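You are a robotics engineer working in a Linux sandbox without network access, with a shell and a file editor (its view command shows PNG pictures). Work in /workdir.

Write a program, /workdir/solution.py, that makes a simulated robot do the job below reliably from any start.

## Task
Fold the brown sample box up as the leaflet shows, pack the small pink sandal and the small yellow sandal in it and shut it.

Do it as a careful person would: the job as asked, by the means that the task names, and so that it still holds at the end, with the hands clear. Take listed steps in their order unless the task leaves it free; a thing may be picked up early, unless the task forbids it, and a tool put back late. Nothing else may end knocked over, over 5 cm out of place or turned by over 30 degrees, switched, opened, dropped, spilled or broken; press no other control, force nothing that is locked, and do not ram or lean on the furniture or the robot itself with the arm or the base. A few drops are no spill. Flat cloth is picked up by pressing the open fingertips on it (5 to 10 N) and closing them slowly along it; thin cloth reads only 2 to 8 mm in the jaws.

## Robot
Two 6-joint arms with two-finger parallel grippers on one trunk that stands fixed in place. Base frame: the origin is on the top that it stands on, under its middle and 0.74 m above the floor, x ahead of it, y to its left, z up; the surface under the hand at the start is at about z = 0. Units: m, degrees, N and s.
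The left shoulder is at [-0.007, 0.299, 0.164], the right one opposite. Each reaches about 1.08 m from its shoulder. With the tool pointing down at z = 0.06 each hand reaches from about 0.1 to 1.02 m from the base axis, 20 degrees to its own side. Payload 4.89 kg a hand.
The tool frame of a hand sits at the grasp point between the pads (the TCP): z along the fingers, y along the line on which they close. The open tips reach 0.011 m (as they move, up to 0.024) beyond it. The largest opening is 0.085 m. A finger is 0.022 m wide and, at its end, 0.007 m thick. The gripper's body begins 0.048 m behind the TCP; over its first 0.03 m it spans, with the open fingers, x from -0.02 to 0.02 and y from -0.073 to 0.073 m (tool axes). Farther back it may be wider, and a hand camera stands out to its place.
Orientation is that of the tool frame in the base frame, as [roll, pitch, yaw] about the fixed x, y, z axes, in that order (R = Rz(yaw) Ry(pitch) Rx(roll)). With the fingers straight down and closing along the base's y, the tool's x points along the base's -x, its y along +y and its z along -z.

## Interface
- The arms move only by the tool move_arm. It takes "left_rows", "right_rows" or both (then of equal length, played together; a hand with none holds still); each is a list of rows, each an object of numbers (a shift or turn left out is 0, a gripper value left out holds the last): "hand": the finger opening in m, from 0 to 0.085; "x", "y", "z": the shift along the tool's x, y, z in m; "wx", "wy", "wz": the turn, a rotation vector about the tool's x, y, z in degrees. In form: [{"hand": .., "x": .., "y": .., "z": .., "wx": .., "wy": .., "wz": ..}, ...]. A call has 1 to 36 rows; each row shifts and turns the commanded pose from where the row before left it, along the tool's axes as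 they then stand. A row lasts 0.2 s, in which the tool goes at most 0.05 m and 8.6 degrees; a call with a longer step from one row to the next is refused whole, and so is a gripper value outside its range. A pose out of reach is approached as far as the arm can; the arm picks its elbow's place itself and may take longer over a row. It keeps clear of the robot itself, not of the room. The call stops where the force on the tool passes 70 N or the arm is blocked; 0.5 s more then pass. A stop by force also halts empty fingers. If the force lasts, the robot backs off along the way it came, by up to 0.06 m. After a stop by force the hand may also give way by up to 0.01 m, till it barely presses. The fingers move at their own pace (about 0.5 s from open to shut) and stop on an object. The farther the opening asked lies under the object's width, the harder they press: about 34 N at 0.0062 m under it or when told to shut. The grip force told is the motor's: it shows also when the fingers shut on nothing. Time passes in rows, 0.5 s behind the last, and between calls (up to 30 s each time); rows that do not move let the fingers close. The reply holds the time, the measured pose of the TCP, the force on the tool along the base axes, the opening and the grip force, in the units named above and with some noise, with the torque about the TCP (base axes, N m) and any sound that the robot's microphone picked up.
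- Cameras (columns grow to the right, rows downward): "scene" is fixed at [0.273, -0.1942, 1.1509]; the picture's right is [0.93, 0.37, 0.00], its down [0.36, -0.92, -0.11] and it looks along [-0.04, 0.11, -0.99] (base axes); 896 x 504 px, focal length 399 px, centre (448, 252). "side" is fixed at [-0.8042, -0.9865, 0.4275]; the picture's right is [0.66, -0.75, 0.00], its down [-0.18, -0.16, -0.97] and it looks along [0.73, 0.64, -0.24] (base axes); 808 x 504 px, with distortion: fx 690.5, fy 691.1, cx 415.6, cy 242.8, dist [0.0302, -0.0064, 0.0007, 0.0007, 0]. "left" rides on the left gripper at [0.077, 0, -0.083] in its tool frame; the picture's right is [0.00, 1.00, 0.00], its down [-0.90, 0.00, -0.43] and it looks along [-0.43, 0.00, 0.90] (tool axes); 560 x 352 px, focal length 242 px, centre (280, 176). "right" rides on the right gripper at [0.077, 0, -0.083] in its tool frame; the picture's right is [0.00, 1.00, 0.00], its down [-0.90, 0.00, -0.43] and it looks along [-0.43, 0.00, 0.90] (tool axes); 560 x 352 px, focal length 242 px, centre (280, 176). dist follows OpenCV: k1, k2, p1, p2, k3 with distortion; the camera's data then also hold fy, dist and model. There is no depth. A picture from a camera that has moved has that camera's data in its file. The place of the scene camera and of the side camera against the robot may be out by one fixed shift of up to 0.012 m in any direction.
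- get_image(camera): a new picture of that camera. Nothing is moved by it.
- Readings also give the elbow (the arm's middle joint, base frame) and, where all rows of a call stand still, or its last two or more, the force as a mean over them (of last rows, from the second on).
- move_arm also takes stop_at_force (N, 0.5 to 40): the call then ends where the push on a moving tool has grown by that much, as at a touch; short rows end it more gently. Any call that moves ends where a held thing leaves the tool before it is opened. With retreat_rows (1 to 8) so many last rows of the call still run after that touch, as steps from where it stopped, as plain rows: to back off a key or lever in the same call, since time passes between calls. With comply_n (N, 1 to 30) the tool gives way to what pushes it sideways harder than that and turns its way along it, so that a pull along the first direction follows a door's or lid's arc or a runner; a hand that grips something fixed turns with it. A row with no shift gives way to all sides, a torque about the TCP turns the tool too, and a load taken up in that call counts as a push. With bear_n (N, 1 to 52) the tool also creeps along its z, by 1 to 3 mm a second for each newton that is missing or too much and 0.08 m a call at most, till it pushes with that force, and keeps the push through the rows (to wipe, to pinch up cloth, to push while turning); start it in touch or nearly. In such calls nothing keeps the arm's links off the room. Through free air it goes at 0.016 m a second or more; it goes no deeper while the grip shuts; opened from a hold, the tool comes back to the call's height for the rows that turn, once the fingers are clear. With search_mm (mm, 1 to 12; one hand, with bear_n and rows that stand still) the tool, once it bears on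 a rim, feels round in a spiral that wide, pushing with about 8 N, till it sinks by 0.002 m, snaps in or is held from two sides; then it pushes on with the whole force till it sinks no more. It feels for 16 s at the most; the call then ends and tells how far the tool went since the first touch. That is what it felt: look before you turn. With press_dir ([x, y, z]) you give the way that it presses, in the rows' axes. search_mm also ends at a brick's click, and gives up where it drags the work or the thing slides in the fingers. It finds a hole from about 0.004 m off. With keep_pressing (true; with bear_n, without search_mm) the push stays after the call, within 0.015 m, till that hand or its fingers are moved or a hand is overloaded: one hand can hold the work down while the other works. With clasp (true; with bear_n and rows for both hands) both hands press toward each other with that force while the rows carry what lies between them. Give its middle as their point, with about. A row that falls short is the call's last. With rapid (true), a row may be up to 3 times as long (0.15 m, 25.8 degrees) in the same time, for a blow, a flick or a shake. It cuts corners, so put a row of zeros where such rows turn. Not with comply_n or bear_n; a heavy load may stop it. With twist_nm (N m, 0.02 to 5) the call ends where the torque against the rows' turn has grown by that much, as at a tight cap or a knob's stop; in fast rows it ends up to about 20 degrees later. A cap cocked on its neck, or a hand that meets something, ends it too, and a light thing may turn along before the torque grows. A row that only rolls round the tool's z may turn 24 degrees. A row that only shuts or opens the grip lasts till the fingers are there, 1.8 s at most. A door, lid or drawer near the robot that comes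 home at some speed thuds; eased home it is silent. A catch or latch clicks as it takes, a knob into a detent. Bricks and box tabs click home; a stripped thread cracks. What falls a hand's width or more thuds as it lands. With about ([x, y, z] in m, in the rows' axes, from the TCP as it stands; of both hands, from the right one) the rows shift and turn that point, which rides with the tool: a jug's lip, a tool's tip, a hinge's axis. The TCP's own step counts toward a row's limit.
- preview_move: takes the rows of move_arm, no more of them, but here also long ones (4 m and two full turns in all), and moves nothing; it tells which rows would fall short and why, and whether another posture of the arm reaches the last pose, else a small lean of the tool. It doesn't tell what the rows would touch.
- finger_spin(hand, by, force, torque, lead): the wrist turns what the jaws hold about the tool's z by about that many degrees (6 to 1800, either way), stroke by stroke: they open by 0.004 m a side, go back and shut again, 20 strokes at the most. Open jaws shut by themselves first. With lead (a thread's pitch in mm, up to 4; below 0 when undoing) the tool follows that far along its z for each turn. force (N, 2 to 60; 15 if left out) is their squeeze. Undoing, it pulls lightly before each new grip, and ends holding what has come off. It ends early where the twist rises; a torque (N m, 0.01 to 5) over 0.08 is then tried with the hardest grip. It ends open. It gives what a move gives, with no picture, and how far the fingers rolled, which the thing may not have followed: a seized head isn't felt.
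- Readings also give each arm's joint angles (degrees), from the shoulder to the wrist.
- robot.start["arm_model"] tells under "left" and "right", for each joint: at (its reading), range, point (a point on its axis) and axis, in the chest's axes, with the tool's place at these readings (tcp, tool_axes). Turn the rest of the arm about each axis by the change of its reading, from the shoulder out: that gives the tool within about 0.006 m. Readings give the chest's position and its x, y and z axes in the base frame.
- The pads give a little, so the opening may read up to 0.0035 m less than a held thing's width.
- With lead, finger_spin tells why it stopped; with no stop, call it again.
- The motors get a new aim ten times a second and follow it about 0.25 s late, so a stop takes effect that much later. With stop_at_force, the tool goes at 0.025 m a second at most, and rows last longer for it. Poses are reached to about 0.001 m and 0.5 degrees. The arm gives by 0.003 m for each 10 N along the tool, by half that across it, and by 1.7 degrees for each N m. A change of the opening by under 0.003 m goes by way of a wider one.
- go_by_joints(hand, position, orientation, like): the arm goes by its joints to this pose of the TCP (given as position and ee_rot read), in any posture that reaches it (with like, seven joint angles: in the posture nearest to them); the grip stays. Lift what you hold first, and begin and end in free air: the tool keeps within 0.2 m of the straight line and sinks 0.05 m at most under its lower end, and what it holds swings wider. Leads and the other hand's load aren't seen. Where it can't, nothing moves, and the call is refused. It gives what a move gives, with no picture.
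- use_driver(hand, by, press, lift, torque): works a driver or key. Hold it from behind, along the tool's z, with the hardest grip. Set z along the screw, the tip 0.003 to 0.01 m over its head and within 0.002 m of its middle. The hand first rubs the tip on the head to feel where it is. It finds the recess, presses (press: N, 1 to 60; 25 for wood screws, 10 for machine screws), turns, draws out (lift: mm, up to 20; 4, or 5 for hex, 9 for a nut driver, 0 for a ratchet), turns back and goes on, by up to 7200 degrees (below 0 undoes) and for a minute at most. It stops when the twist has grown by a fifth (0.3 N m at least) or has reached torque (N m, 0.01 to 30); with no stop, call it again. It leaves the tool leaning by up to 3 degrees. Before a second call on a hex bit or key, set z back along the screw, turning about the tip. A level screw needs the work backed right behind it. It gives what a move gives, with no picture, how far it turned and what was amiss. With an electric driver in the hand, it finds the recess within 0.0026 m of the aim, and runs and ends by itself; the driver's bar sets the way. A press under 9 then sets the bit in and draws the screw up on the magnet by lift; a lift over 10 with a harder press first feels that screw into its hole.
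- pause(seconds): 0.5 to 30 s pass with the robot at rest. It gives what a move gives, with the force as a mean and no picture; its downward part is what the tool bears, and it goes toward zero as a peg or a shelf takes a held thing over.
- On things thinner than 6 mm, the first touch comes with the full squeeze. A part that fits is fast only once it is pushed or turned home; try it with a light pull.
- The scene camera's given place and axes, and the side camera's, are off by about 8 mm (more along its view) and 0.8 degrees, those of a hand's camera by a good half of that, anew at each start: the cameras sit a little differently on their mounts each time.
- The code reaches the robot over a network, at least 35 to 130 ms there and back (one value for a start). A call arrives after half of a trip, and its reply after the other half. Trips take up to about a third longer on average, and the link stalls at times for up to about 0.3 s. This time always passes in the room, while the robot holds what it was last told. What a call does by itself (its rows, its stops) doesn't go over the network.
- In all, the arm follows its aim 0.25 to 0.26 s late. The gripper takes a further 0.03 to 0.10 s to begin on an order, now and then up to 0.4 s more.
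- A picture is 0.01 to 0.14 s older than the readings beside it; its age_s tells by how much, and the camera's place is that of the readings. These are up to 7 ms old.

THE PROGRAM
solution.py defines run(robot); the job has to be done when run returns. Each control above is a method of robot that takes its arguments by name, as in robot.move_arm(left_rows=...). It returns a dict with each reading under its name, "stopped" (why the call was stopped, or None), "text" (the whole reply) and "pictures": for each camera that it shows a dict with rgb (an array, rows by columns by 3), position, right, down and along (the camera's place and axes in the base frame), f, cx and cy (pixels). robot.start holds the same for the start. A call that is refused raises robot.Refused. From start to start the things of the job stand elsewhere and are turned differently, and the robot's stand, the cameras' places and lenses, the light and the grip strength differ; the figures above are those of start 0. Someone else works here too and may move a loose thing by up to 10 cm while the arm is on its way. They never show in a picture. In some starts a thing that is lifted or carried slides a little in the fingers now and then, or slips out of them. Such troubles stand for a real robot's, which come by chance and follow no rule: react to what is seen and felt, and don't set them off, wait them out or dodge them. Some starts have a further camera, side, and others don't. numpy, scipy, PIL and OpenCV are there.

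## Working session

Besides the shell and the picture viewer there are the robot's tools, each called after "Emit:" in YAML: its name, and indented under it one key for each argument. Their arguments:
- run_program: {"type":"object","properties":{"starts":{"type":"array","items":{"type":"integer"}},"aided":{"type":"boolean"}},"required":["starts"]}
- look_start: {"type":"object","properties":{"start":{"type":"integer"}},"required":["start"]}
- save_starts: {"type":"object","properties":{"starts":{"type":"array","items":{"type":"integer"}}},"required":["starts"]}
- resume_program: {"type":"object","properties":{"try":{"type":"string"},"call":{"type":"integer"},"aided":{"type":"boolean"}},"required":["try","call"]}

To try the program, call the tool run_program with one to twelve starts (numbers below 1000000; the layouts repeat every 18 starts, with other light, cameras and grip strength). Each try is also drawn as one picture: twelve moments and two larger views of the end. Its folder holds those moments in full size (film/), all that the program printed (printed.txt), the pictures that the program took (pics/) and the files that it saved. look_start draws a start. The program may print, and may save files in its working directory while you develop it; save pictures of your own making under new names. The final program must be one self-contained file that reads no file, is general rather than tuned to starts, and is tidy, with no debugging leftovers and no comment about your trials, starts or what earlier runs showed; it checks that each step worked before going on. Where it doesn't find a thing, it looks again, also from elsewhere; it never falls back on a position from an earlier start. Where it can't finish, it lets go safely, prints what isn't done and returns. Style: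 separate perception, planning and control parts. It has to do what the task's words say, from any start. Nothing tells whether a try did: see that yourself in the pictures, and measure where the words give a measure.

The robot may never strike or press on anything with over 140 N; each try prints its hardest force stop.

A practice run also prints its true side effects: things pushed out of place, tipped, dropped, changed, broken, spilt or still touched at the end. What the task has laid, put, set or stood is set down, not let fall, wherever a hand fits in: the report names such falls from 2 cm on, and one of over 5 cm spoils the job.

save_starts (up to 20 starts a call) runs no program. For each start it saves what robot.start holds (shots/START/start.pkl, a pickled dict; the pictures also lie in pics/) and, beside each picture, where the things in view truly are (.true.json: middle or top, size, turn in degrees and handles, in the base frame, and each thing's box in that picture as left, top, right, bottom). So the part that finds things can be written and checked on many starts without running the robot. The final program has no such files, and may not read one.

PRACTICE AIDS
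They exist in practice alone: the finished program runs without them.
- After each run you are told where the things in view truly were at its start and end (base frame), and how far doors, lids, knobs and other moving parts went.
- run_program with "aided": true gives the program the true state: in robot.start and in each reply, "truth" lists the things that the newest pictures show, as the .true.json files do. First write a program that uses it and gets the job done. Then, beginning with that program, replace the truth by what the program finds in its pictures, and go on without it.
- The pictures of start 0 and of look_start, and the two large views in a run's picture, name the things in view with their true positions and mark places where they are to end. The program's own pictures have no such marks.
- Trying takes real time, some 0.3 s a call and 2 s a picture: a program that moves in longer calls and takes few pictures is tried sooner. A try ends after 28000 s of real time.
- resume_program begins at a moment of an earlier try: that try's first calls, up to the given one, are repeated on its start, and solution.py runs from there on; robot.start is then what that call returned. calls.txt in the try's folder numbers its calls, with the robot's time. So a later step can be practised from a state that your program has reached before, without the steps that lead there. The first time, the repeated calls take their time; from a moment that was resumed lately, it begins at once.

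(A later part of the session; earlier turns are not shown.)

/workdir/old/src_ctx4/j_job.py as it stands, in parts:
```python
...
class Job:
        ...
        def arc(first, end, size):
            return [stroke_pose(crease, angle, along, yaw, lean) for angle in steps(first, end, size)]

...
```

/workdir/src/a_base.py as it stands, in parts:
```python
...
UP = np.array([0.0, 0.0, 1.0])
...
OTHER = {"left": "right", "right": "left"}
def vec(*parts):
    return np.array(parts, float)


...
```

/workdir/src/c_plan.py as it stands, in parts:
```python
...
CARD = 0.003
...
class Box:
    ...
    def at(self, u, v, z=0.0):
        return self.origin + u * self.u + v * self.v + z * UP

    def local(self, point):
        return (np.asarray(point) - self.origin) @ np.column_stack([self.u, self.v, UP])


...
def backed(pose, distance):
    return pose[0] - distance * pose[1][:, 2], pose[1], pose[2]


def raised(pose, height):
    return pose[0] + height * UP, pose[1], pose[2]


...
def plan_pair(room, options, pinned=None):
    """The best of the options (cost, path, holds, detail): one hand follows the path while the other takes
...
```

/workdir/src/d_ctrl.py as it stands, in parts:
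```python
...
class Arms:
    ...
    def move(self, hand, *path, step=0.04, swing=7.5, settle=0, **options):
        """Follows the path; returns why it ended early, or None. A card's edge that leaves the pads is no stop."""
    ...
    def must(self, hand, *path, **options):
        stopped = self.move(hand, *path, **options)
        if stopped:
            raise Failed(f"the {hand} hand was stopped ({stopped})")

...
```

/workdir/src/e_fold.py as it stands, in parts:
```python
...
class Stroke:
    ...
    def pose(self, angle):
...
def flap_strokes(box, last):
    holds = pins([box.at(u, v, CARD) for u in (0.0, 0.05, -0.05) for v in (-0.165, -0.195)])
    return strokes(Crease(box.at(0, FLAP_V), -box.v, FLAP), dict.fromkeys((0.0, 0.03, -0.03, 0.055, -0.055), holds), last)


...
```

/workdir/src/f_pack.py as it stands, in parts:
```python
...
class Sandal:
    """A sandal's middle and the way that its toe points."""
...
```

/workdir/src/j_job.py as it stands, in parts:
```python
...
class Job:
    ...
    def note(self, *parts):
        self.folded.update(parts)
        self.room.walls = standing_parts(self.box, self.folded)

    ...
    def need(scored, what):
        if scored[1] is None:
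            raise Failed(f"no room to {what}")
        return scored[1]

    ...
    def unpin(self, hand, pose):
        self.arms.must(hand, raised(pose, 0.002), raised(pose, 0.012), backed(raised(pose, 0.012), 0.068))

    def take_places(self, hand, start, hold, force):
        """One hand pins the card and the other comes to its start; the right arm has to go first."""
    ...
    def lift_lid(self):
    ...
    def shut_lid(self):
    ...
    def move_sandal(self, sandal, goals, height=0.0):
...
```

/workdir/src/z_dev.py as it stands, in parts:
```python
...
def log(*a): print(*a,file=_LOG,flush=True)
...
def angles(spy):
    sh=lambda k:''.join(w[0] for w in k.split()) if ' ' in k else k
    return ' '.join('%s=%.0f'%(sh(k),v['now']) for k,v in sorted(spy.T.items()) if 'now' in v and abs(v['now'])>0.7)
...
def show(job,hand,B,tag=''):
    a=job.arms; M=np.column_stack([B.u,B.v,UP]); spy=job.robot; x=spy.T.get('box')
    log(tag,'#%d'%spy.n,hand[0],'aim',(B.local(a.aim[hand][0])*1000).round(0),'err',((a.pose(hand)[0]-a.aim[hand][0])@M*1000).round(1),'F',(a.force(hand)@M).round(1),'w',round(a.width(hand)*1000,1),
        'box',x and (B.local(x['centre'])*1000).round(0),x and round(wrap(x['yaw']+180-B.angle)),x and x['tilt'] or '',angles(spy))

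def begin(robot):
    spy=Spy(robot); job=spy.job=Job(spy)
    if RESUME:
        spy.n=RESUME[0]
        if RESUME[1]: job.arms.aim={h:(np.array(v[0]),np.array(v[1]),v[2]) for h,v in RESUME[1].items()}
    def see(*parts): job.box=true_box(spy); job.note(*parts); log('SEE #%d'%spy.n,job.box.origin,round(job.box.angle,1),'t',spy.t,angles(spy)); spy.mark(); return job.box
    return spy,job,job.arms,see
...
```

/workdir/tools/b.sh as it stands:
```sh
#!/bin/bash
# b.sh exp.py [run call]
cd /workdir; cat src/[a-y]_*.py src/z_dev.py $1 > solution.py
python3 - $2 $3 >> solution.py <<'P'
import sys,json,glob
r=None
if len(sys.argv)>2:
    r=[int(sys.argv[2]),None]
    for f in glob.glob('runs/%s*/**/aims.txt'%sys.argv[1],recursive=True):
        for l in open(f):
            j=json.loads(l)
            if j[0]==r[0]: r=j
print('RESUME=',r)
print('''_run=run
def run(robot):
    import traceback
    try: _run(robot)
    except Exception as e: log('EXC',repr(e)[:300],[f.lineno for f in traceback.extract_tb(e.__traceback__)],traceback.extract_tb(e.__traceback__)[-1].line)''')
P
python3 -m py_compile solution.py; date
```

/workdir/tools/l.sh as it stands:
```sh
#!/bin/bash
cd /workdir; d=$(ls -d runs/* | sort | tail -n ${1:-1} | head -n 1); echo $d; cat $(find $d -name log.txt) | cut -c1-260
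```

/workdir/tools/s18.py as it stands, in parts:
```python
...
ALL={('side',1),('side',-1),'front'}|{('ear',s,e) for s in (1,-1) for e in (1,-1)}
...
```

```bash
cd /workdir && cat src/j_job.py src/z_dev.py exp/x16.py exp/x17.py
```

```text
# ----------------------------------------------------------------------------------------------
# Control: the job
# ----------------------------------------------------------------------------------------------

SIDE_PLACE, FRONT_PLACE = Box(0.2, -0.135, 28), Box(0.165, -0.15, -10)


class Job:
    def __init__(self, robot):
        self.robot, self.room = robot, Room()
        self.arms = Arms(robot, self.room)
        self.box, self.folded = None, set()

    def note(self, *parts):
        self.folded.update(parts)
        self.room.walls = standing_parts(self.box, self.folded)

    @staticmethod
    def need(scored, what):
        if scored[1] is None:
            raise Failed(f"no room to {what}")
        return scored[1]

    def press(self, hand, pose, force):
        arms = self.arms
        arms.travel(hand, backed(pose, 0.08))
        arms.must(hand, raised(pose, 0.004))
        self.bear_down(hand, pose, force)

    def bear_down(self, hand, pose, force):
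        arms = self.arms
        depth = force / 4500
        for _ in range(4):
            arms.must(hand, raised(pose, -depth), step=0.005)
            if arms.force(hand)[2] > force - 4:
                return
            depth += (force - arms.force(hand)[2]) / 2800
        raise Failed("the card isn't felt under the fingertips")

    def unpin(self, hand, pose):
        self.arms.must(hand, raised(pose, 0.002), raised(pose, 0.012), backed(raised(pose, 0.012), 0.068))

    def take_places(self, hand, start, hold, force):
        """One hand pins the card and the other comes to its start; the right arm has to go first."""
        arms = self.arms
        right = start if hand == "right" else backed(hold, 0.08)
        if arms.plan_travel("right", right, arms.posture("left")) is None:
            arms.rest("left")
        if hand == "right":
            arms.travel(hand, start)
            self.press("left", hold, force)
        else:
            self.press("right", hold, force)
            arms.travel(hand, start)

    def prise_edge(self, hand, stroke):
        """Pushes on a flat panel's edge and takes it along upward, so that it stays ajar."""
        arms, out = self.arms, stroke.crease.out
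        radius, depth = stroke.crease.reach + 0.006, 0.0025
        arms.settle(hand, stroke.start)
        for _ in range(3):
            if arms.move(hand, stroke.at(radius + FINGER, -depth, RAKE), step=0.004):
                return
            if arms.force(hand)[2] > 5:
                break
            depth += (8 - arms.force(hand)[2]) / 3500
        ground = arms.pose(hand)[0][2]
        show(self, hand, self.box, "ground")
        radius -= 0.008
        for _ in range(6):
            if arms.move(hand, stroke.at(radius + FINGER, -depth, RAKE), step=0.004) or arms.pose(hand)[0][2] > ground + 0.0018:
                show(self, hand, self.box, "over")
                return
            felt = arms.force(hand) @ out
            show(self, hand, self.box, "push")
            if felt > 10:
                break
            radius -= min(0.0035, (13 - felt) / 2000)
        arms.move(hand, *stroke.prise(radius, depth))
        show(self, hand, self.box, "prised")

    def raise_panel(self, hand, hold, stroke):
        """Prises a flat panel ajar, then takes it with the fingers' backs till it stands."""
        arms, holder = self.arms, OTHER[hand]
        self.take_places(hand, raised(stroke.start, 0.085), hold, 40)
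        ajar = False
        for _ in range(8):
            if not ajar:
                self.prise_edge(hand, stroke)
            arms.must(hand, raised(stroke.start, max(arms.aim[hand][0][2] - stroke.start[0][2], 0.0)), stroke.start, step=0.02)
            show(self, hand, self.box, "ajar")
            arms.move(hand, stroke.pose(15), *stroke.arc(15, 85, 7))
            show(self, hand, self.box, "85")
            ajar = arms.force(hand)[2] > 8
            if not ajar and arms.force(hand) @ stroke.crease.out > 1.8:
                return
            if arms.force(holder)[2] < 25:
                self.bear_down(holder, hold, 40)
            if not ajar:
                arms.must(hand, raised(stroke.start, 0.04))
        raise Failed("the fingertips don't catch the panel's edge")

    def fold_over(self, part, options, last):
        """Folds a flat panel far enough over that it springs back to where it belongs."""
        arms = self.arms
        hand, hold, stroke = self.need(plan_pair(self.room, options), f"fold the {part}")
        self.raise_panel(hand, hold, stroke)
        arms.must(hand, *stroke.arc(85, last - 25, 7), *stroke.arc(last - 25, last, 4), settle=3)
        show(self, hand, self.box, "deep")
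        arms.must(hand, *stroke.arc(last, 50, 12), raised(stroke.pose(50), 0.07))
        self.unpin(OTHER[hand], hold)
        self.note(part)
        show(self, hand, self.box, "free")

    def fold_side(self, side):
        self.fold_over(("side", side), side_strokes(self.box, side, SIDE_FOLD), SIDE_FOLD)

    def fold_wing(self, side):
        self.fold_over(("wing", side), wing_strokes(self.box, side, WING_FOLD), WING_FOLD)

    def fold_flap(self):
        self.fold_over("flap", flap_strokes(self.box, FLAP_FOLD), FLAP_FOLD)

    def plan_lid(self, options, last, what):
        self.room.lid = lid_sweep(self.box, last)
        try:
            return self.need(plan_pair(self.room, options), what)
        finally:
            self.room.lid = None

    def lift_lid(self):
        arms = self.arms
        hand, hold, path = self.plan_lid(lid_lifts(self.box), 90, "raise the back wall")
        start = opened(path[0], 0.04)
        self.take_places(hand, backed(start, 0.06), hold, 35)
        show(self, OTHER[hand], self.box, "hold")
        arms.must(hand, start)
        arms.grip(hand, 0.0, 3)
        show(self, hand, self.box, "grip")
        for i in range(1, len(path), 4):
            arms.must(hand, *path[i:i + 4])
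            show(self, hand, self.box, "up")
        self.robot.pause(seconds=5)
        arms.must(hand, *path[-2:5:-1])
        clear = opened(path[6], 0.04)
        arms.must(hand, clear, clear, clear, backed(clear, 0.06))
        self.unpin(OTHER[hand], hold)
        self.note("back")
        show(self, hand, self.box, "free")

    def shut_lid(self):
        arms = self.arms
        hand, hold, path = self.plan_lid(lid_pushes(self.box), 120, "shut the lid")
        holder = OTHER[hand]
        self.take_places(hand, backed(path[0], 0.1), hold, 25)
        show(self, holder, self.box, "hold")
        arms.must(hand, path[0])
        for i in range(1, 19, 3):
            arms.must(hand, *path[i:i + 3])
            show(self, hand, self.box, "push")
        for pose in path[19:-2]:
            arms.must(hand, pose, step=0.008)
            show(self, hand, self.box, "tuck")
            show(self, holder, self.box, "    ")
        position, axes, _ = hold
        away = (position + 0.012 * UP + 0.025 * self.box.v, axes, 0.0)
        arms.must(holder, raised(hold, 0.003), away, backed(away, 0.06))
        show(self, hand, self.box, "alone")
        for pose in path[-2:]:
            arms.must(hand, pose, step=0.008)
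            show(self, hand, self.box, "home")
        arms.must(hand, raised(path[-1], -0.004))
        show(self, hand, self.box, "press")
        arms.must(hand, raised(path[-1], 0.02))
        show(self, hand, self.box, "free")
        arms.must(hand, raised(path[-1], 0.004), raised(path[-1], -0.004))
        self.robot.pause(seconds=20)
        arms.must(hand, raised(path[-1], 0.08))
        show(self, hand, self.box, "free")

    def fold_ear(self, side, end, first=-39, mode=0):
        arms = self.arms
        hand, hold, path = self.need(plan_pair(self.room, ear_twists(self.box, side, end, first)), "fold an ear")
        start = opened(path[0], 0.035)
        self.take_places(hand, backed(start, 0.06), hold, 30)
        show(self, OTHER[hand], self.box, "hold")
        arms.must(hand, start)
        arms.grip(hand, 0.0, 3)
        show(self, hand, self.box, "grip")
        arms.must(hand, *path[1:], swing=8.4)
        show(self, hand, self.box, "twisted")
        if mode == 1:
            arms.must(hand, path[-1], settle=25)
        if mode == 2:
            arms.must(hand, *path[-2:-5:-1], *path[-3:], swing=8.4)
        arms.must(hand, *path[-2:-5:-1], swing=8.4)
        clear = opened(path[-4], 0.035)
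        arms.must(hand, clear, clear, clear, backed(clear, 0.06))
        self.unpin(OTHER[hand], hold)
        self.note(("ear", side, end))
        show(self, hand, self.box, "free")

    def fold_front(self):
        arms = self.arms
        hand, hold, (stroke, rise, roll) = self.need(plan_pair(self.room, front_rolls(self.box)), "fold the front wall")
        self.raise_panel(hand, hold, stroke)
        show(self, OTHER[hand], self.box, "hold")
        show(self, hand, self.box, "95")
        arms.must(hand, *rise, step=0.012)
        show(self, hand, self.box, "rise")
        arms.must(hand, *roll, step=0.006)
        show(self, hand, self.box, "roll")
        arms.grip(hand, 0.004, 3)
        show(self, hand, self.box, "squeeze")
        holder = OTHER[hand]
        self.unpin(holder, hold)
        scored = plan_alone(self.room, rim_presses(self.box), arms.aim, (holder,))
        log(scored[0])
        over, rim = self.need(scored, "press the tabs home")[1]
        arms.travel(holder, over)
        for depth in (0.003, 0.0, -0.004, -0.008, -0.012, -0.016):
            arms.must(holder, raised(rim, depth), step=0.006)
            show(self, holder, self.box, "rim")
        arms.must(holder, over)
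        show(self, hand, self.box, "off")
        arms.grip(hand, 0.03, 3)
        show(self, hand, self.box, "open")
        arms.move(hand, raised(arms.aim[hand], 0.07))
        self.note("front")

    def alone(self, options, what):
        hand, path = self.need(plan_alone(self.room, options, REST), what)
        self.arms.rest(OTHER[hand])
        self.arms.travel(hand, path[0])
        return hand, path

    def carry(self, goal, sides):
        arms = self.arms
        hand, path = self.alone(carry_paths(self.box, goal, sides), "move the box")
        arms.must(hand, path[1])
        arms.must(hand, path[2], path[3], step=0.008, settle=2)
        show(self, hand, self.box, "shut")
        arms.must(hand, *path[4:], settle=1)
        show(self, hand, goal, "there")
        position, axes, _ = arms.aim[hand]
        out = unit((position - goal.origin) @ goal.u * goal.u)
        clear = (position + 0.016 * out, axes, 0.07)
        arms.must(hand, (position, axes, 0.035), (position, axes, 0.035), clear, clear, backed(clear, 0.07))
        self.box = goal
        self.note()
        show(self, hand, goal, "free")

    def move_sandal(self, sandal, goals, height=0.0):
        arms = self.arms
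        hand, (over, pick, above, place) = self.alone(sandal_moves(sandal, goals, height), "move a sandal")
        arms.must(hand, pick)
        width = arms.grip(hand, 0.02, 3)
        show(self, hand, self.box, "gripped")
        arms.must(hand, (*over[:2], 0.02))
        arms.travel(hand, (*above[:2], 0.02))
        arms.must(hand, raised((*place[:2], 0.02), 0.001), settle=1)
        show(self, hand, self.box, "down")
        arms.grip(hand, width + 0.012)
        arms.must(hand, raised(arms.aim[hand], 0.11))

import time, pickle, json
QUIET=False
_AIM=open('aims.txt','w')
np.set_printoptions(suppress=True,linewidth=200)
_LOG=open('log.txt','w')
def log(*a): print(*a,file=_LOG,flush=True)
class Spy:
    """Wraps the robot: counts calls, logs notes, keeps the truth."""
    def __init__(s,robot):
        s.job=None; s.r=robot; s.start=robot.start; s.n=0; s.T={}; s.take(robot.start); s.Refused=robot.Refused; s.t=0
    def mark(s):
        if s.job: print(json.dumps([s.n,{h:[v[0].tolist(),v[1].tolist(),v[2]] for h,v in s.job.arms.aim.items()}]),file=_AIM,flush=True)
    def take(s,rep):
        if 'truth' in rep: s.T={t['name'].replace('brown sample box','').strip() or 'box':t for t in rep['truth']}
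        s.t=rep.get('time',0)
    def __getattr__(s,k):
        def f(**kw):
            s.mark()
            rep=getattr(s.r,k)(**kw)
            if k!='preview_move': s.n+=1
            s.take(rep)
            if k=='move_arm':
                nt=[l[:170] for l in rep['text'].split('\n') if l and not re.match(r'(time|left_|right_|chest|left joints|right joints)',l) and 'stops so far' not in l]
                if nt and not QUIET: log('  NOTE #%d'%s.n,nt,[(rep[h+'_position'],rep[h+'_contact_force'],rep[h+'_moment']) for h in HANDS if h+'_rows' in kw])
            return rep
        return f
def angles(spy):
    sh=lambda k:''.join(w[0] for w in k.split()) if ' ' in k else k
    return ' '.join('%s=%.0f'%(sh(k),v['now']) for k,v in sorted(spy.T.items()) if 'now' in v and abs(v['now'])>0.7)
def true_box(spy):
    T=spy.T; b=T['box']; az=b['yaw']+180; est=[]
    for k,t in T.items():
        if k in('left side','right side','front wall','back wall'):
            a=azimuth(t['axis']); est.append(wrap((a-az)*4)/4)
    B=Box(*b['centre'][:2],az); d=[]
    for k,t in T.items():
        if k in('lid flap','inner wall','lid') and 'pivot' in t and t['pivot'][2]<0.006:
            l=B.local(t['pivot']); d.append((l[1],l[0]))
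    if d:
        d=np.array(d); az-=math.degrees((d[:,0]*d[:,1]).sum()/(d[:,0]**2).sum())
    return Box(*b['centre'][:2],az)
def show(job,hand,B,tag=''):
    a=job.arms; M=np.column_stack([B.u,B.v,UP]); spy=job.robot; x=spy.T.get('box')
    log(tag,'#%d'%spy.n,hand[0],'aim',(B.local(a.aim[hand][0])*1000).round(0),'err',((a.pose(hand)[0]-a.aim[hand][0])@M*1000).round(1),'F',(a.force(hand)@M).round(1),'w',round(a.width(hand)*1000,1),
        'box',x and (B.local(x['centre'])*1000).round(0),x and round(wrap(x['yaw']+180-B.angle)),x and x['tilt'] or '',angles(spy))

def begin(robot):
    spy=Spy(robot); job=spy.job=Job(spy)
    if RESUME:
        spy.n=RESUME[0]
        if RESUME[1]: job.arms.aim={h:(np.array(v[0]),np.array(v[1]),v[2]) for h,v in RESUME[1].items()}
    def see(*parts): job.box=true_box(spy); job.note(*parts); log('SEE #%d'%spy.n,job.box.origin,round(job.box.angle,1),'t',spy.t,angles(spy)); spy.mark(); return job.box
    return spy,job,job.arms,see
def true_sandal(spy,c):
    t=spy.T['small %s sandal'%c]; return Sandal(*t['centre'][:2],t['yaw'])
ALL={('side',1),('side',-1)}|{('ear',s,e) for s in (1,-1) for e in (1,-1)}
def run(robot):
    spy,job,a,see=begin(robot); box=see(('side',1),('side',-1))
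    for s,e,m in ((1,1,0),(1,-1,1),(-1,1,2)): job.fold_ear(s,e,-39,m); see()
    job.carry(Box(0.16,-0.13,-4),(1,-1)); see()
    job.fold_ear(-1,-1,-39,2); see()
    job.fold_front(); see()
    job.carry(Box(0.17,-0.14,30),(1,-1)); see()
    job.carry(Box(0.16,-0.19,45),(1,-1)); see()
    job.fold_wing(1); see()
    job.fold_flap(); see()
    job.carry(Box(0.155,-0.195,65),(1,-1)); see()
    job.fold_wing(-1); see()
    job.carry(Box(0.19,-0.13,37),(1,-1)); B=see()
    for s,v in ((Sandal(0.103,0.168,-169),-0.04),(Sandal(0.058,0.243,25),0.031)):
        job.move_sandal(s,[(0,Sandal(*B.at(0,v)[:2],B.angle+t)) for t in (0,180)],CARD); B=see()
    job.shut_lid(); see()
def run(robot):
    spy,job,a,see=begin(robot); B=see(*ALL,'front',('wing',1),('wing',-1))
    hand,hold,st=job.need(plan_pair(job.room,flap_strokes(B,178)),'flap'); job.note('flap')
    job.take_places(hand,raised(st.start,0.085),hold,30)
    a.must(hand,st.start,*st.arc(50,153,7),*st.arc(153,178,4),settle=12); show(job,hand,B,'deep')
    a.must(hand,*st.arc(178,50,12),raised(st.pose(50),0.07)); job.unpin(OTHER[hand],hold); see()
    job.shut_lid(); see()
```

```bash
cd /workdir && cat tools/s20.py && cat > exp/x18.py <<'E'
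def run(robot):
    spy,job,a,see=begin(robot); B=see(*ALL,'front',('wing',1),('wing',-1))
    hand,hold,st=job.need(plan_pair(job.room,flap_strokes(B,178)),'flap'); job.note('flap')
    job.take_places(hand,raised(st.start,0.085),hold,30)
    a.must(hand,st.start,*st.arc(50,153,7),*st.arc(153,178,4),settle=3); show(job,hand,B,'deep')
    a.must(hand,*st.arc(178,50,12),raised(st.pose(50),0.07)); job.unpin(OTHER[hand],hold); see()
    job.lift_lid(); B=see()
    for s,v in ((Sandal(0.103,0.168,-169),-0.04),(Sandal(0.058,0.243,25),0.031)):
        job.move_sandal(s,[(0,Sandal(*B.at(0,v)[:2],B.angle+t)) for t in (0,180)],CARD); B=see()
    job.shut_lid(); see()
E
sed -i 's/self.plan_lid(lid_pushes(self.box), 120,/self.plan_lid(lid_pushes(self.box), 100,/' src/j_job.py
tools/b.sh exp/x18.py 056 225
```

```text
import os; os.environ['OPENBLAS_NUM_THREADS']='1'
import sys
exec(open('/workdir/tools/s18.py').read().split("def job")[0])
def job(a):
    B=Box(*a); room=Room(); o=[]; M=np.column_stack([B.u,B.v,UP]).T
    c=round(min(clear(B,0,1,0))*1000)
    if c<0: return a,'clr',c
    room.walls=standing_parts(B,ALL|{('wing',1),('wing',-1),'flap'})
    room.lid=lid_sweep(B,90); r1=plan_pair(room,lid_lifts(B))
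    room.lid=lid_sweep(B,120); r=plan_pair(room,lid_pushes(B))
    o+=['clr',c,'lift',f(r1),r1[1] and round(B.local(r1[1][2][0][0])[0]*1000),'shut',f(r)]
    if r[1]:
        h,hold,push=r[1]
        o+=['end',(B.local(push[-1][0])*1000).round(),(M@push[0][1][:,[0,2]]).T.round(1).tolist(),'hold',(B.local(hold[0])*1000).round(),(M@hold[1][:,2]).round(1).tolist()]
    for r,sw in ((r1,[0,*steps(0,90,7.5)]),(r,[18,18,*steps(18,180,6)])):
        if r[1]:
            m=[]
            for ps,w in zip(r[1][2],sw):
                c,cr=lid_point(B,w,0,LID); pts=[c,lid_point(B,w,0,0.08)[0],c+FLAP*cr.ray(w+90)]
                m.append(capsule_gap(Postures.along(r[1][0],[ps]).part(0,HAND_LINK+2),(np.array([(q-0.1*B.u,q+0.1*B.u) for q in pts]),np.full(3,0.003))).min())
            o+=['arm-lid',round(min(m)*1000)]
    return a,*o
for r in pmap(job,eval(sys.argv[1])): print(*r)
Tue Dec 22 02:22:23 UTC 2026
```

Emit:
resume_program:
  try: "056_start0"
  call: 225
  aided: true

```text
start 0: the program ran to its end; ended at 605 s after 40 calls; force stops 0; side effects: none; picture: runs/058_start0/film.png
truly, at the start (base frame, m): brown sample box middle [0.153, -0.208, 0.002], turned -178.0 degrees; small pink sandal middle [0.058, 0.243, 0.015], turned 25.0 degrees; brown sample box inside top [0.153, -0.21, 0.003], turned -178.0 degrees; small yellow sandal middle [0.193, 0.066, 0.015], turned -149.0 degrees; box leaflet middle [0.609, -0.33, 0.133], turned -93.0 degrees; grey t-shirt middle [0.43, -0.019, 0.047]; folded teal t-shirt middle [0.467, -0.724, 0.029], turned -89.0 degrees; folded teal t-shirt middle [0.484, -0.719, 0.009], turned -91.0 degrees; brown sample box left lid wing middle [0.28, -0.434, 0.002], turned to 0.0 degrees (shut 90.0, open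 0.0); jewel stud middle [0.438, 0.234, 0.022], turned 0.0 degrees; brown sample box left back ear middle [0.287, -0.317, 0.002], turned to 0.0 degrees (shut 90.0, open 0.0); low glitter strap middle [0.524, 0.302, 0.025], turned 0.0 degrees; tall silver strap middle [0.47, 0.302, 0.034], turned 0.0 degrees; brown sample box left front ear middle [0.28, -0.092, 0.002], turned to -0.0 degrees (shut 90.0, open 0.0)
truly, at the end (base frame, m): brown sample box middle [0.184, -0.125, 0.002], turned -143.0 degrees; small pink sandal middle [0.168, -0.109, 0.018], turned 40.0 degrees; brown sample box inside top [0.185, -0.126, 0.003], turned -143.0 degrees; small yellow sandal middle [0.207, -0.159, 0.018], turned -145.0 degrees; brown sample box wall top middle [0.134, -0.058, 0.059], turned to 93.1 degrees (shut 90.0, open 0.0); brown sample box inner wall middle [0.136, -0.061, 0.031], turned to 86.2 degrees (shut 90.0, open 0.0); brown sample box front wall middle [0.132, -0.055, 0.031], turned to 89.5 degrees (shut 90.0, open 0.0); brown sample box right side middle [0.102, -0.186, 0.031], turned to 89.9 degrees (shut 90.0, open 0.0); brown sample box left front ear middle [0.191, -0.015, 0.03], turned to 89.6 degrees (shut 90.0, open 0.0); brown sample box left side middle [0.265, -0.064, 0.031], turned to 90.2 degrees (shut 90.0, open 0.0); brown sample box right back ear middle [0.177, -0.236, 0.031], turned to 86.7 degrees (shut 90.0, open 0.0); brown sample box left back ear middle [0.29, -0.147, 0.03], turned to 93.8 degrees (shut 90.0, open 0.0); brown sample box back wall middle [0.25, -0.214, 0.017], turned to 31.6 degrees (shut 90.0, open 0.0); brown sample box lid middle [0.308, -0.29, 0.073], turned to -1.6 degrees (shut 90.0, open 0.0); brown sample box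 right lid wing middle [0.226, -0.341, 0.094], turned to 92.9 degrees (shut 90.0, open 0.0); brown sample box left lid wing middle [0.38, -0.226, 0.094], turned to 90.0 degrees (shut 90.0, open 0.0)
truly, parts that move: brown sample box left lid wing turns from 90 (shut) to 0 (open) degrees: 0 at the start, 0 to 92 on the way, 90 at the end; brown sample box left back ear turns from 90 (shut) to 0 (open) degrees: 0 at the start, 0 to 94.1 on the way, 93.8 at the end; brown sample box left front ear turns from 90 (shut) to 0 (open) degrees: -0 at the start, -0 to 89.6 on the way, 89.6 at the end; brown sample box left side turns from 90 (shut) to 0 (open) degrees: 90.2 at the start, 90.2 to 90.2 on the way, 90.2 at the end; brown sample box wall top turns from 90 (shut) to 0 (open) degrees: 81.3 at the start, 81.3 to 93.1 on the way, 93.1 at the end; brown sample box inner wall turns from 90 (shut) to 0 (open) degrees: 97.9 at the start, 86.1 to 97.9 on the way, 86.2 at the end; brown sample box front wall turns from 90 (shut) to 0 (open) degrees: 89.6 at the start, 89.5 to 89.6 on the way, 89.5 at the end; brown sample box back wall turns from 90 (shut) to 0 (open) degrees: 0 at the start, -0.1 to 90.4 on the way, 31.6 at the end
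```

```bash
cd /workdir && tools/l.sh
```

```text
runs/058_start0
SEE #225 [ 0.191 -0.129  0.   ] 36.6 t 0 fw=90 iw=98 lbe=94 lfe=90 llw=92 ls=90 rbe=87 rs=89 wt=81
deep #232 r aim [  30. -270.   26.] err [-0.6 -0.5  6.1] F [-0.1 -1.4 15.6] w 0.0 box [-1. -1.  2.] 0  iw=98 lbe=94 llw=92 ls=90 lf=172 rbe=87 rlw=93 rs=89 wt=81
SEE #234 [ 0.191 -0.129  0.   ] 36.8 t 536.7 iw=98 lbe=94 llw=92 ls=90 lf=93 rbe=87 rlw=93 rs=89 wt=81
hold #239 l aim [-1.  4. 14.] err [-1.1  0.2 14.1] F [-0.5  3.1 32.2] w 0.0 box [0. 0. 2.] 0  fw=90 iw=98 lbe=94 lfe=90 llw=92 ls=90 lf=93 rbe=87 rs=89 wt=81
grip #241 r aim [  97. -245.   34.] err [-1.2 -0.2  0.9] F [ 3.  -0.2  1.1] w 2.8 box [-1.  1.  2.] 0  fw=90 iw=98 lbe=94 lfe=90 llw=90 ls=90 lf=93 rbe=87 rs=89 wt=81
up #242 r aim [  97. -208.  109.] err [ 0.  -2.6 -0.5] F [ 2.  -6.1 -1. ] w 2.9 box [0. 0. 1.] 0  bw=31 fw=90 iw=98 lbe=94 lfe=90 llw=90 ls=90 lid=-3 lf=93 rbe=87 rs=89 wt=81
up #243 r aim [  97. -139.  154.] err [ 1.1 -2.1  2.8] F [-5.6 -7.9  6.7] w 2.8 box [0. 0. 1.] 0  bw=62 fw=90 iw=98 lbe=94 lfe=90 llw=89 ls=90 lid=-4 lf=93 rbe=87 rs=89 wt=81
up #244 r aim [ 97. -56. 160.] err [1.2 0.5 4.2] F [-7.3 -4.6 14.4] w 2.8 box [0. 0. 1.] 0  bw=90 fw=90 iw=98 lbe=94 lfe=90 llw=90 ls=90 lid=-1 lf=93 rbe=90 rs=89 wt=81
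free #248 r aim [  97. -176.  196.] err [-0.5 -0.8 -0.1] F [ 0.1 -0.5  0.3] w 39.9 box [ 1. -1.  2.] 0  bw=36 fw=90 iw=98 lbe=94 lfe=90 llw=90 ls=90 lf=92 rbe=87 rs=89 wt=81
SEE #248 [ 0.192 -0.129  0.   ] 37.0 t 568.5 bw=36 fw=90 iw=98 lbe=94 lfe=90 llw=90 ls=90 lf=92 rbe=87 rs=89 wt=81
gripped #252 l aim [115. 287.  27.] err [-0.7 -1.3 -2. ] F [0.1 0.2 3.6] w 48.6 box [-2. -2.  2.] 1  fw=90 iw=98 lbe=94 lfe=90 ls=90 rs=89 wt=81
down #255 l aim [  8. -40.  31.] err [-2.4 -3.1  2.1] F [-0.6  0.3 -0.2] w 48.6 box [-2. -2.  2.] 1  bw=30 fw=90 iw=98 lbe=94 lfe=90 llw=90 ls=90 lid=-2 rbe=87 rlw=93 rs=89 wt=81
SEE #257 [ 0.192 -0.132  0.   ] 38.0 t 587.7 bw=30 fw=90 iw=98 lbe=94 lfe=90 llw=90 ls=90 lid=-2 rbe=87 rlw=93 rs=89 wt=81
gripped #260 l aim [113. 381.  27.] err [0.8 2.5 1.1] F [-1.2  1.7  5.5] w 39.3 box [0. 0. 2.] 0  fw=90 iw=98 lfe=90 ls=90 rs=89 wt=81
down #263 l aim [-13.  31.  31.] err [-6.5  0.7  4. ] F [ 1.5 -3.2 15.4] w 37.4 box [-1.  5.  2.] 0  bw=31 fw=90 iw=86 lbe=94 lfe=90 llw=90 ls=90 lid=-2 rbe=87 rlw=93 rs=90 wt=93
EXC Failed('the left hand was stopped (fell short)') [1164, 1158, 1092, 512] raise Failed(f"the {hand} hand was stopped ({stopped})")
```

```bash
cd /workdir && tail -n 4 runs/058_start0/calls.txt | cut -c1-300; cat > exp/x19.py <<'E'
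def run(robot):
    spy,job,a,see=begin(robot); B=see(*ALL,'front',('wing',1),('wing',-1),'flap','back')
    a.aim['left']=(*a.pose('left'),0.05)
    log(B.local(a.aim['left'][0]))
    a.move('left',backed(a.aim['left'],0.03))
    job.shut_lid(); see()
E
tools/b.sh exp/x19.py 058 265
```

```text
262 600.1 s move_arm
263 601.6 s move_arm
264 603.9 s move_arm
265 605.0 s move_arm
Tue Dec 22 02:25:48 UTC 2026
```

Emit:
resume_program:
  try: "058_start0"
  call: 265
  aided: true

```text
start 0: the program ran to its end; ended at 668 s after 30 calls; force stops 1, the hardest at 70 N; side effects: sample box lid is still touched; picture: runs/059_start0/film.png
truly, at the start (base frame, m): brown sample box middle [0.153, -0.208, 0.002], turned -178.0 degrees; small pink sandal middle [0.058, 0.243, 0.015], turned 25.0 degrees; brown sample box inside top [0.153, -0.21, 0.003], turned -178.0 degrees; small yellow sandal middle [0.193, 0.066, 0.015], turned -149.0 degrees; box leaflet middle [0.609, -0.33, 0.133], turned -93.0 degrees; grey t-shirt middle [0.43, -0.019, 0.047]; folded teal t-shirt middle [0.467, -0.724, 0.029], turned -89.0 degrees; folded teal t-shirt middle [0.484, -0.719, 0.009], turned -91.0 degrees; brown sample box left lid wing middle [0.28, -0.434, 0.002], turned to 0.0 degrees (shut 90.0, open 0.0); jewel stud middle [0.438, 0.234, 0.022], turned 0.0 degrees; brown sample box left back ear middle [0.287, -0.317, 0.002], turned to 0.0 degrees (shut 90.0, open 0.0); low glitter strap middle [0.524, 0.302, 0.025], turned 0.0 degrees; tall silver strap middle [0.47, 0.302, 0.034], turned 0.0 degrees; brown sample box left front ear middle [0.28, -0.092, 0.002], turned to -0.0 degrees (shut 90.0, open 0.0)
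truly, at the end (base frame, m): brown sample box middle [0.192, -0.129, 0.002], turned -140.0 degrees; small pink sandal middle [0.171, -0.108, 0.018], turned 42.0 degrees; brown sample box inside top [0.193, -0.131, 0.003], turned -140.0 degrees; small yellow sandal middle [0.217, -0.161, 0.018], turned -141.0 degrees; brown sample box lid flap middle [0.156, -0.087, 0.127], turned to 93.4 degrees (shut 90.0, open 0.0); brown sample box lid middle [0.208, -0.148, 0.104], turned to 62.8 degrees (shut 90.0, open 0.0); brown sample box right lid wing middle [0.125, -0.199, 0.087], turned to 93.1 degrees (shut 90.0, open 0.0); brown sample box wall top middle [0.138, -0.066, 0.06], turned to 88.4 degrees (shut 90.0, open 0.0); brown sample box left front ear middle [0.193, -0.019, 0.03], turned to 89.6 degrees (shut 90.0, open 0.0); brown sample box left lid wing middle [0.272, -0.074, 0.087], turned to 90.0 degrees (shut 90.0, open 0.0); brown sample box front wall middle [0.136, -0.063, 0.031], turned to 89.5 degrees (shut 90.0, open 0.0); brown sample box inner wall middle [0.14, -0.069, 0.031], turned to 90.9 degrees (shut 90.0, open 0.0); brown sample box right side middle [0.114, -0.195, 0.031], turned to 89.6 degrees (shut 90.0, open 0.0); brown sample box right back ear middle [0.191, -0.24, 0.031], turned to 89.2 degrees (shut 90.0, open 0.0); brown sample box back wall middle [0.25, -0.198, 0.031], turned to 83.9 degrees (shut 90.0, open 0.0); brown sample box left side middle [0.269, -0.064, 0.031], turned to 90.1 degrees (shut 90.0, open 0.0)
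truly, parts that move: brown sample box left lid wing turns from 90 (shut) to 0 (open) degrees: 0 at the start, 0 to 92 on the way, 90 at the end; brown sample box left back ear turns from 90 (shut) to 0 (open) degrees: 0 at the start, 0 to 94.1 on the way, 94 at the end; brown sample box left front ear turns from 90 (shut) to 0 (open) degrees: -0 at the start, -0 to 90 on the way, 89.6 at the end; brown sample box left side turns from 90 (shut) to 0 (open) degrees: 90.2 at the start, 90.1 to 90.2 on the way, 90.1 at the end; brown sample box wall top turns from 90 (shut) to 0 (open) degrees: 81.3 at the start, 81.2 to 88.7 on the way, 88.4 at the end; brown sample box inner wall turns from 90 (shut) to 0 (open) degrees: 97.9 at the start, 90.6 to 98 on the way, 90.9 at the end; brown sample box front wall turns from 90 (shut) to 0 (open) degrees: 89.6 at the start, 89.5 to 90.4 on the way, 89.5 at the end; brown sample box back wall turns from 90 (shut) to 0 (open) degrees: 0 at the start, -0.1 to 90.5 on the way, 83.9 at the end
```

```bash
cd /workdir && tools/l.sh
```

```text
runs/059_start0
SEE #265 [ 0.19  -0.131  0.   ] 39.0 t 0 bw=31 fw=90 iw=91 lbe=94 lfe=90 llw=90 ls=90 lid=-2 rbe=87 rlw=93 rs=89 wt=89
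[-0.02179091  0.03347307  0.1572    ]
hold #272 l aim [70. 90. 75.] err [-1.5 -1.1  9.6] F [ 3.6  1.9 22.6] w 0.3 box [3. 0. 2.] 2  bw=32 fw=90 iw=91 lbe=94 lfe=90 llw=90 ls=90 lid=-2 lf=92 rlw=93 rs=89 wt=88
push #274 r aim [ -25. -289.  100.] err [ 1.7 -0.8  2.5] F [-0.3  0.5 -0.5] w 0.0 box [3. 0. 2.] 2  bw=33 fw=90 iw=91 lbe=94 lfe=90 llw=90 ls=90 lid=-2 lf=92 rlw=93 rs=89 wt=88
push #275 r aim [ -25. -246.  154.] err [1.7 0.9 1.8] F [ 1.3 -0.5  0.1] w 0.0 box [3. 0. 2.] 1  bw=48 fw=90 iw=91 lbe=94 lfe=90 llw=90 ls=90 lf=92 rlw=93 rs=89 wt=88
push #276 r aim [ -25. -189.  192.] err [ 2.1 -0.  -0.1] F [ 0.5 -0.5  0. ] w 0.0 box [3. 0. 2.] 1  bw=64 fw=90 iw=91 lbe=94 lfe=90 llw=90 ls=90 lid=2 lf=92 rbe=88 rlw=93 wt=88
push #277 r aim [ -25. -123.  210.] err [3.  0.6 1.7] F [-0.6  0.   0.5] w 0.0 box [3. 0. 2.] 1  bw=80 fw=90 iw=91 lbe=94 lfe=90 llw=90 ls=90 lid=5 lf=92 rbe=89 rlw=93 wt=88
push #278 r aim [-25. -73. 208.] err [ 1.8 -1.3  0.1] F [-0.7 -0.7 -0.4] w 0.0 box [3. 0. 2.] 1  bw=90 fw=90 iw=91 lbe=94 lfe=90 llw=90 ls=90 lid=11 lf=92 rbe=90 rlw=93 wt=88
push #279 r aim [-25. -40. 187.] err [-0.6 -1.6 -1.2] F [ 0.7 -1.7  0.6] w 0.0 box [3. 0. 2.] 1  bw=90 fw=90 iw=91 lfe=90 llw=90 ls=90 lid=29 lf=92 rbe=90 rlw=93 rs=89 wt=88
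tuck #280 r aim [-25. -31. 178.] err [ 0.3 -1.5 -1.2] F [ 0.3 -0.4  1.7] w 0.0 box [3. 0. 2.] 1  bw=90 fw=90 iw=91 lfe=90 llw=90 ls=90 lid=35 lf=92 rbe=90 rlw=93 rs=89 wt=88
     #280 l aim [70. 90. 75.] err [-1.7 -1.2  9.6] F [ 2.7  1.6 22.1] w 0.3 box [3. 0. 2.] 1  bw=90 fw=90 iw=91 lfe=90 llw=90 ls=90 lid=35 lf=92 rbe=90 rlw=93 rs=89 wt=88
tuck #281 r aim [-25. -24. 168.] err [-0.4 -0.8 -1.4] F [ 0.7 -1.5  0.7] w 0.0 box [3. 0. 2.] 1  bw=90 fw=90 iw=91 lfe=90 llw=90 ls=90 lid=41 lf=92 rbe=90 rlw=93 rs=89 wt=88
     #281 l aim [70. 90. 75.] err [-1.7 -1.2  9.6] F [ 2.7  2.6 22.9] w 0.3 box [3. 0. 2.] 1  bw=90 fw=90 iw=91 lfe=90 llw=90 ls=90 lid=41 lf=92 rbe=90 rlw=93 rs=89 wt=88
tuck #282 r aim [-25. -18. 158.] err [ 0.4 -0.8 -1.6] F [-0.9 -0.   0.3] w 0.0 box [3. 0. 2.] 1  bw=90 fw=90 iw=91 lfe=90 llw=90 ls=90 lid=48 lf=92 rbe=90 rlw=93 rs=89 wt=88
     #282 l aim [70. 90. 75.] err [-1.7 -1.2  9.6] F [ 2.5  1.5 22.6] w 0.3 box [3. 0. 2.] 1  bw=90 fw=90 iw=91 lfe=90 llw=90 ls=90 lid=48 lf=92 rbe=90 rlw=93 rs=89 wt=88
tuck #283 r aim [-25. -13. 147.] err [-0.3 -0.1 -0.4] F [ 0.2 -0.3  1.2] w 0.0 box [3. 0. 2.] 1  bw=90 fw=90 iw=91 lfe=90 llw=90 ls=90 lid=53 lf=92 rbe=90 rlw=93 rs=89 wt=88
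     #283 l aim [70. 90. 75.] err [-1.7 -1.2  9.6] F [ 2.   1.3 22.7] w 0.3 box [3. 0. 2.] 1  bw=90 fw=90 iw=91 lfe=90 llw=90 ls=90 lid=53 lf=92 rbe=90 rlw=93 rs=89 wt=88
tuck #284 r aim [-25.  -9. 137.] err [ 0.2 -0.3 -0.5] F [ 1.  -0.2  2.2] w 0.0 box [3. 0. 2.] 1  bw=90 fw=90 iw=91 lfe=90 llw=90 ls=90 lid=59 lf=95 rbe=90 rlw=93 rs=89 wt=88
     #284 l aim [70. 90. 75.] err [-1.7 -1.2  9.6] F [ 3.4  1.6 22.9] w 0.3 box [3. 0. 2.] 1  bw=90 fw=90 iw=91 lfe=90 llw=90 ls=90 lid=59 lf=95 rbe=90 rlw=93 rs=89 wt=88
tuck #285 r aim [-25.  -4. 127.] err [-0.1 -0.3 -0.2] F [-0.5 -1.3  0.7] w 0.0 box [3. 0. 2.] 1  bw=90 fw=90 iw=91 lfe=90 llw=90 ls=90 lid=65 lf=103 rbe=90 rlw=93 rs=89 wt=88
     #285 l aim [70. 90. 75.] err [-1.7 -1.1  9.6] F [ 1.8  0.9 22.6] w 0.3 box [3. 0. 2.] 1  bw=90 fw=90 iw=91 lfe=90 llw=90 ls=90 lid=65 lf=103 rbe=90 rlw=93 rs=89 wt=88
tuck #286 r aim [-25.  -0. 117.] err [-0.1 -1.7  0.6] F [ 1.  -0.3  0.6] w 0.0 box [3. 0. 2.] 1  bw=90 fw=90 iw=91 lfe=90 llw=90 ls=90 lid=70 lf=107 rbe=90 rlw=93 rs=89 wt=88
     #286 l aim [70. 90. 75.] err [-1.7 -1.1  9.6] F [ 2.   1.8 22.8] w 0.3 box [3. 0. 2.] 1  bw=90 fw=90 iw=91 lfe=90 llw=90 ls=90 lid=70 lf=107 rbe=90 rlw=93 rs=89 wt=88
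tuck #287 r aim [-25.   2. 107.] err [-0.4 -0.7 -0.5] F [-1.3 -2.3  0.7] w 0.0 box [3. 0. 2.] 1  bw=90 fw=90 iw=91 lfe=90 llw=90 ls=90 lid=77 lf=109 rbe=90 rlw=93 rs=89 wt=88
     #287 l aim [70. 90. 75.] err [-1.7 -1.1  9.6] F [ 1.5  1.9 21.9] w 0.3 box [3. 0. 2.] 1  bw=90 fw=90 iw=91 lfe=90 llw=90 ls=90 lid=77 lf=109 rbe=90 rlw=93 rs=89 wt=88
alone #288 r aim [-25.   2. 107.] err [-0.4 -0.8 -0.3] F [-0.2  0.4  0.7] w 0.0 box [3. 0. 2.] 1  bw=90 fw=90 iw=91 lfe=90 llw=90 ls=90 lid=77 lf=98 rbe=90 rlw=93 rs=89 wt=88
home #289 r aim [-25.   4.  96.] err [ 0.  -1.4 -0.7] F [-0.6  0.6  0.3] w 0.0 box [3. 0. 2.] 1  bw=90 fw=90 iw=91 lfe=90 llw=90 ls=90 lid=84 lf=95 rbe=90 rlw=93 rs=89 wt=88
home #290 r aim [-25.  16.  86.] err [-0.4 -0.7 -1.5] F [-0.9 -0.8  0.8] w 0.0 box [3. 0. 2.] 1  bw=90 fw=90 iw=91 lfe=90 llw=90 ls=90 lid=90 lf=93 rbe=90 rlw=93 rs=89 wt=88
press #291 r aim [-25.  16.  82.] err [-0.3 -0.  -0.3] F [-0.4 -0.5  2.2] w 0.0 box [3. 0. 2.] 1  bw=90 fw=90 iw=91 lfe=90 llw=90 ls=90 lid=92 lf=93 rbe=90 rlw=93 rs=89 wt=88
free #292 r aim [-25.  16. 106.] err [-1.2  0.2 -1.3] F [ 0.3 -0.3  0.4] w 0.0 box [3. 0. 2.] 1  bw=87 fw=90 iw=91 lfe=90 llw=90 ls=90 lid=83 lf=93 rbe=89 rlw=93 rs=89 wt=88
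free #295 r aim [-25.  16. 166.] err [-0.2 -1.1 -2.4] F [ 0.8  0.3 -0.2] w 0.0 box [3. 0. 2.] 1  bw=84 fw=90 iw=91 lfe=90 llw=90 ls=90 lid=63 lf=93 rbe=89 rlw=93 rs=90 wt=88
SEE #295 [ 0.192 -0.129  0.   ] 40.0 t 667.9 bw=84 fw=90 iw=91 lfe=90 llw=90 ls=90 lid=63 lf=93 rbe=89 rlw=93 rs=90 wt=88
```

```bash
cd /workdir && cat > exp/x20.py <<'E'
def run(robot):
    spy,job,a,see=begin(robot); B=see(*ALL,'front',('wing',1),('wing',-1),'flap','back')
    h='right'; top=a.aim[h]; M=np.column_stack([B.u,B.v,UP])
    def pause(t,tag):
        r=spy.pause(seconds=t); log(tag,r['time'],(vec(*r[h+'_contact_force'])@M).round(2),angles(spy))
    a.must(h,raised(top,0.06)); pause(3,'up')
    for hold,deep in ((0,0.076),(30,0.086),(90,0.086)):
        a.must(h,raised(top,-deep),step=0.02); pause(2,'down')
        for i in range(hold//30): pause(30,'held')
        a.must(h,raised(top,0.06),step=0.02); pause(3,'up')
    pause(20,'later')
E
tools/b.sh exp/x20.py 059 295
```

```text
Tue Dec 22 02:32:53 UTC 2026
```

Emit:
resume_program:
  try: "059_start0"
  call: 295
  aided: true

```text
start 0: the program ran to its end; ended at 846 s after 19 calls; force stops 0; side effects: none; picture: runs/060_start0/film.png
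truly, at the start (base frame, m): brown sample box middle [0.153, -0.208, 0.002], turned -178.0 degrees; small pink sandal middle [0.058, 0.243, 0.015], turned 25.0 degrees; brown sample box inside top [0.153, -0.21, 0.003], turned -178.0 degrees; small yellow sandal middle [0.193, 0.066, 0.015], turned -149.0 degrees; box leaflet middle [0.609, -0.33, 0.133], turned -93.0 degrees; grey t-shirt middle [0.43, -0.019, 0.047]; folded teal t-shirt middle [0.467, -0.724, 0.029], turned -89.0 degrees; folded teal t-shirt middle [0.484, -0.719, 0.009], turned -91.0 degrees; brown sample box left lid wing middle [0.28, -0.434, 0.002], turned to 0.0 degrees (shut 90.0, open 0.0); jewel stud middle [0.438, 0.234, 0.022], turned 0.0 degrees; brown sample box left back ear middle [0.287, -0.317, 0.002], turned to 0.0 degrees (shut 90.0, open 0.0); low glitter strap middle [0.524, 0.302, 0.025], turned 0.0 degrees; tall silver strap middle [0.47, 0.302, 0.034], turned 0.0 degrees; brown sample box left front ear middle [0.28, -0.092, 0.002], turned to -0.0 degrees (shut 90.0, open 0.0)
truly, at the end (base frame, m): brown sample box middle [0.193, -0.129, 0.002], turned -139.0 degrees; small pink sandal middle [0.171, -0.108, 0.018], turned 42.0 degrees; brown sample box inside top [0.194, -0.131, 0.003], turned -139.0 degrees; small yellow sandal middle [0.219, -0.161, 0.018], turned -141.0 degrees; brown sample box lid flap middle [0.159, -0.089, 0.132], turned to 93.4 degrees (shut 90.0, open 0.0); brown sample box wall top middle [0.139, -0.066, 0.06], turned to 88.0 degrees (shut 90.0, open 0.0); brown sample box lid middle [0.21, -0.15, 0.106], turned to 61.3 degrees (shut 90.0, open 0.0); brown sample box front wall middle [0.137, -0.063, 0.031], turned to 89.5 degrees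 (shut 90.0, open 0.0); brown sample box inner wall middle [0.141, -0.069, 0.031], turned to 91.3 degrees (shut 90.0, open 0.0); brown sample box right lid wing middle [0.127, -0.2, 0.09], turned to 92.0 degrees (shut 90.0, open 0.0); brown sample box left lid wing middle [0.274, -0.074, 0.09], turned to 89.9 degrees (shut 90.0, open 0.0); brown sample box left side middle [0.27, -0.063, 0.031], turned to 90.0 degrees (shut 90.0, open 0.0); brown sample box right side middle [0.116, -0.196, 0.031], turned to 89.6 degrees (shut 90.0, open 0.0); brown sample box right back ear middle [0.193, -0.24, 0.031], turned to 89.2 degrees (shut 90.0, open 0.0); brown sample box back wall middle [0.252, -0.198, 0.031], turned to 83.5 degrees (shut 90.0, open 0.0); brown sample box left back ear middle [0.302, -0.146, 0.031], turned to 89.6 degrees (shut 90.0, open 0.0)
truly, parts that move: brown sample box left lid wing turns from 90 (shut) to 0 (open) degrees: 0 at the start, 0 to 90 on the way, 89.9 at the end; brown sample box left back ear turns from 90 (shut) to 0 (open) degrees: 0 at the start, 0 to 94 on the way, 89.6 at the end; brown sample box left front ear turns from 90 (shut) to 0 (open) degrees: -0 at the start, -0 to -0 on the way, -0 at the end; brown sample box wall top turns from 90 (shut) to 0 (open) degrees: 88.7 at the start, 88 to 88.7 on the way, 88 at the end; brown sample box inner wall turns from 90 (shut) to 0 (open) degrees: 90.6 at the start, 90.6 to 91.3 on the way, 91.3 at the end; brown sample box front wall turns from 90 (shut) to 0 (open) degrees: 89.5 at the start, 89.5 to 90.4 on the way, 89.5 at the end; brown sample box right side turns from 90 (shut) to 0 (open) degrees: 89.2 at the start, 89.2 to 89.7 on the way, 89.6 at the end; brown sample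 box right back ear turns from 90 (shut) to 0 (open) degrees: 86.8 at the start, 86.8 to 90.1 on the way, 89.2 at the end
```

```bash
cd /workdir && tools/l.sh; ls runs/003_start0/pics
```

```text
runs/060_start0
SEE #295 [ 0.192 -0.129  0.   ] 41.0 t 0 bw=84 fw=90 iw=91 lbe=90 llw=90 ls=90 lid=63 lf=93 rbe=89 rlw=93 rs=90 wt=88
up 672.0 [0.27 0.16 0.2 ] bw=84 fw=90 iw=91 lbe=90 llw=90 ls=90 lid=62 lf=93 rbe=89 rlw=93 rs=90 wt=88
down 676.6 [-0.52  0.32  1.2 ] bw=88 fw=90 iw=91 lbe=90 llw=90 ls=90 lid=90 lf=93 rbe=90 rlw=92 rs=90 wt=88
up 682.2 [-0.11  0.49 -1.  ] bw=83 fw=90 iw=91 lbe=90 llw=90 ls=90 lid=61 lf=93 rbe=89 rlw=92 rs=90 wt=88
down 687.0 [-2.99  0.22  5.4 ] bw=88 fw=90 iw=91 lbe=90 llw=90 ls=90 lid=94 lf=93 rbe=90 rlw=92 rs=90 wt=88
held 717.5 [-0.19  0.7   5.7 ] bw=88 fw=90 iw=91 lbe=90 llw=90 ls=90 lid=94 lf=93 rbe=90 rlw=92 rs=90 wt=88
up 723.3 [ 0.43 -0.11  1.  ] bw=84 fw=90 iw=91 lbe=90 llw=90 ls=90 lid=61 lf=93 rbe=89 rlw=92 rs=90 wt=88
down 728.0 [ 1.73 -0.45  1.  ] bw=88 fw=90 iw=91 lbe=90 llw=90 ls=90 lid=94 lf=93 rbe=90 rlw=92 rs=90 wt=88
held 758.6 [ 0.51 -0.18 -0.4 ] bw=88 fw=90 iw=91 lbe=90 llw=90 ls=90 lid=94 lf=93 rbe=90 rlw=92 rs=90 wt=88
held 789.2 [0.27 0.16 1.1 ] bw=88 fw=90 iw=91 lbe=90 llw=90 ls=90 lid=94 lf=93 rbe=90 rlw=92 rs=90 wt=88
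held 819.8 [-0.58  0.24  1.2 ] bw=88 fw=90 iw=91 lbe=90 llw=90 ls=90 lid=94 lf=93 rbe=90 rlw=92 rs=90 wt=88
up 825.5 [ 0.42 -0.89  0.7 ] bw=84 fw=90 iw=91 lbe=90 llw=90 ls=90 lid=61 lf=93 rbe=89 rlw=92 rs=90 wt=88
later 846.1 [-0.06 -0.22  0.3 ] bw=84 fw=90 iw=91 lbe=90 llw=90 ls=90 lid=61 lf=93 rbe=89 rlw=92 rs=90 wt=88
000_left.json
000_left.png
000_right.json
000_right.png
000_scene.json
000_scene.png
000_side.json
000_side.png
005_right.json
005_right.png
007_right.json
007_right.png
009_right.json
009_right.png
011_right.json
011_right.png
015_left.json
015_left.png
018_left.json
018_left.png
020_left.json
020_left.png
022_left.json
022_left.png
023_scene.json
023_scene.png
024_side.json
024_side.png
```

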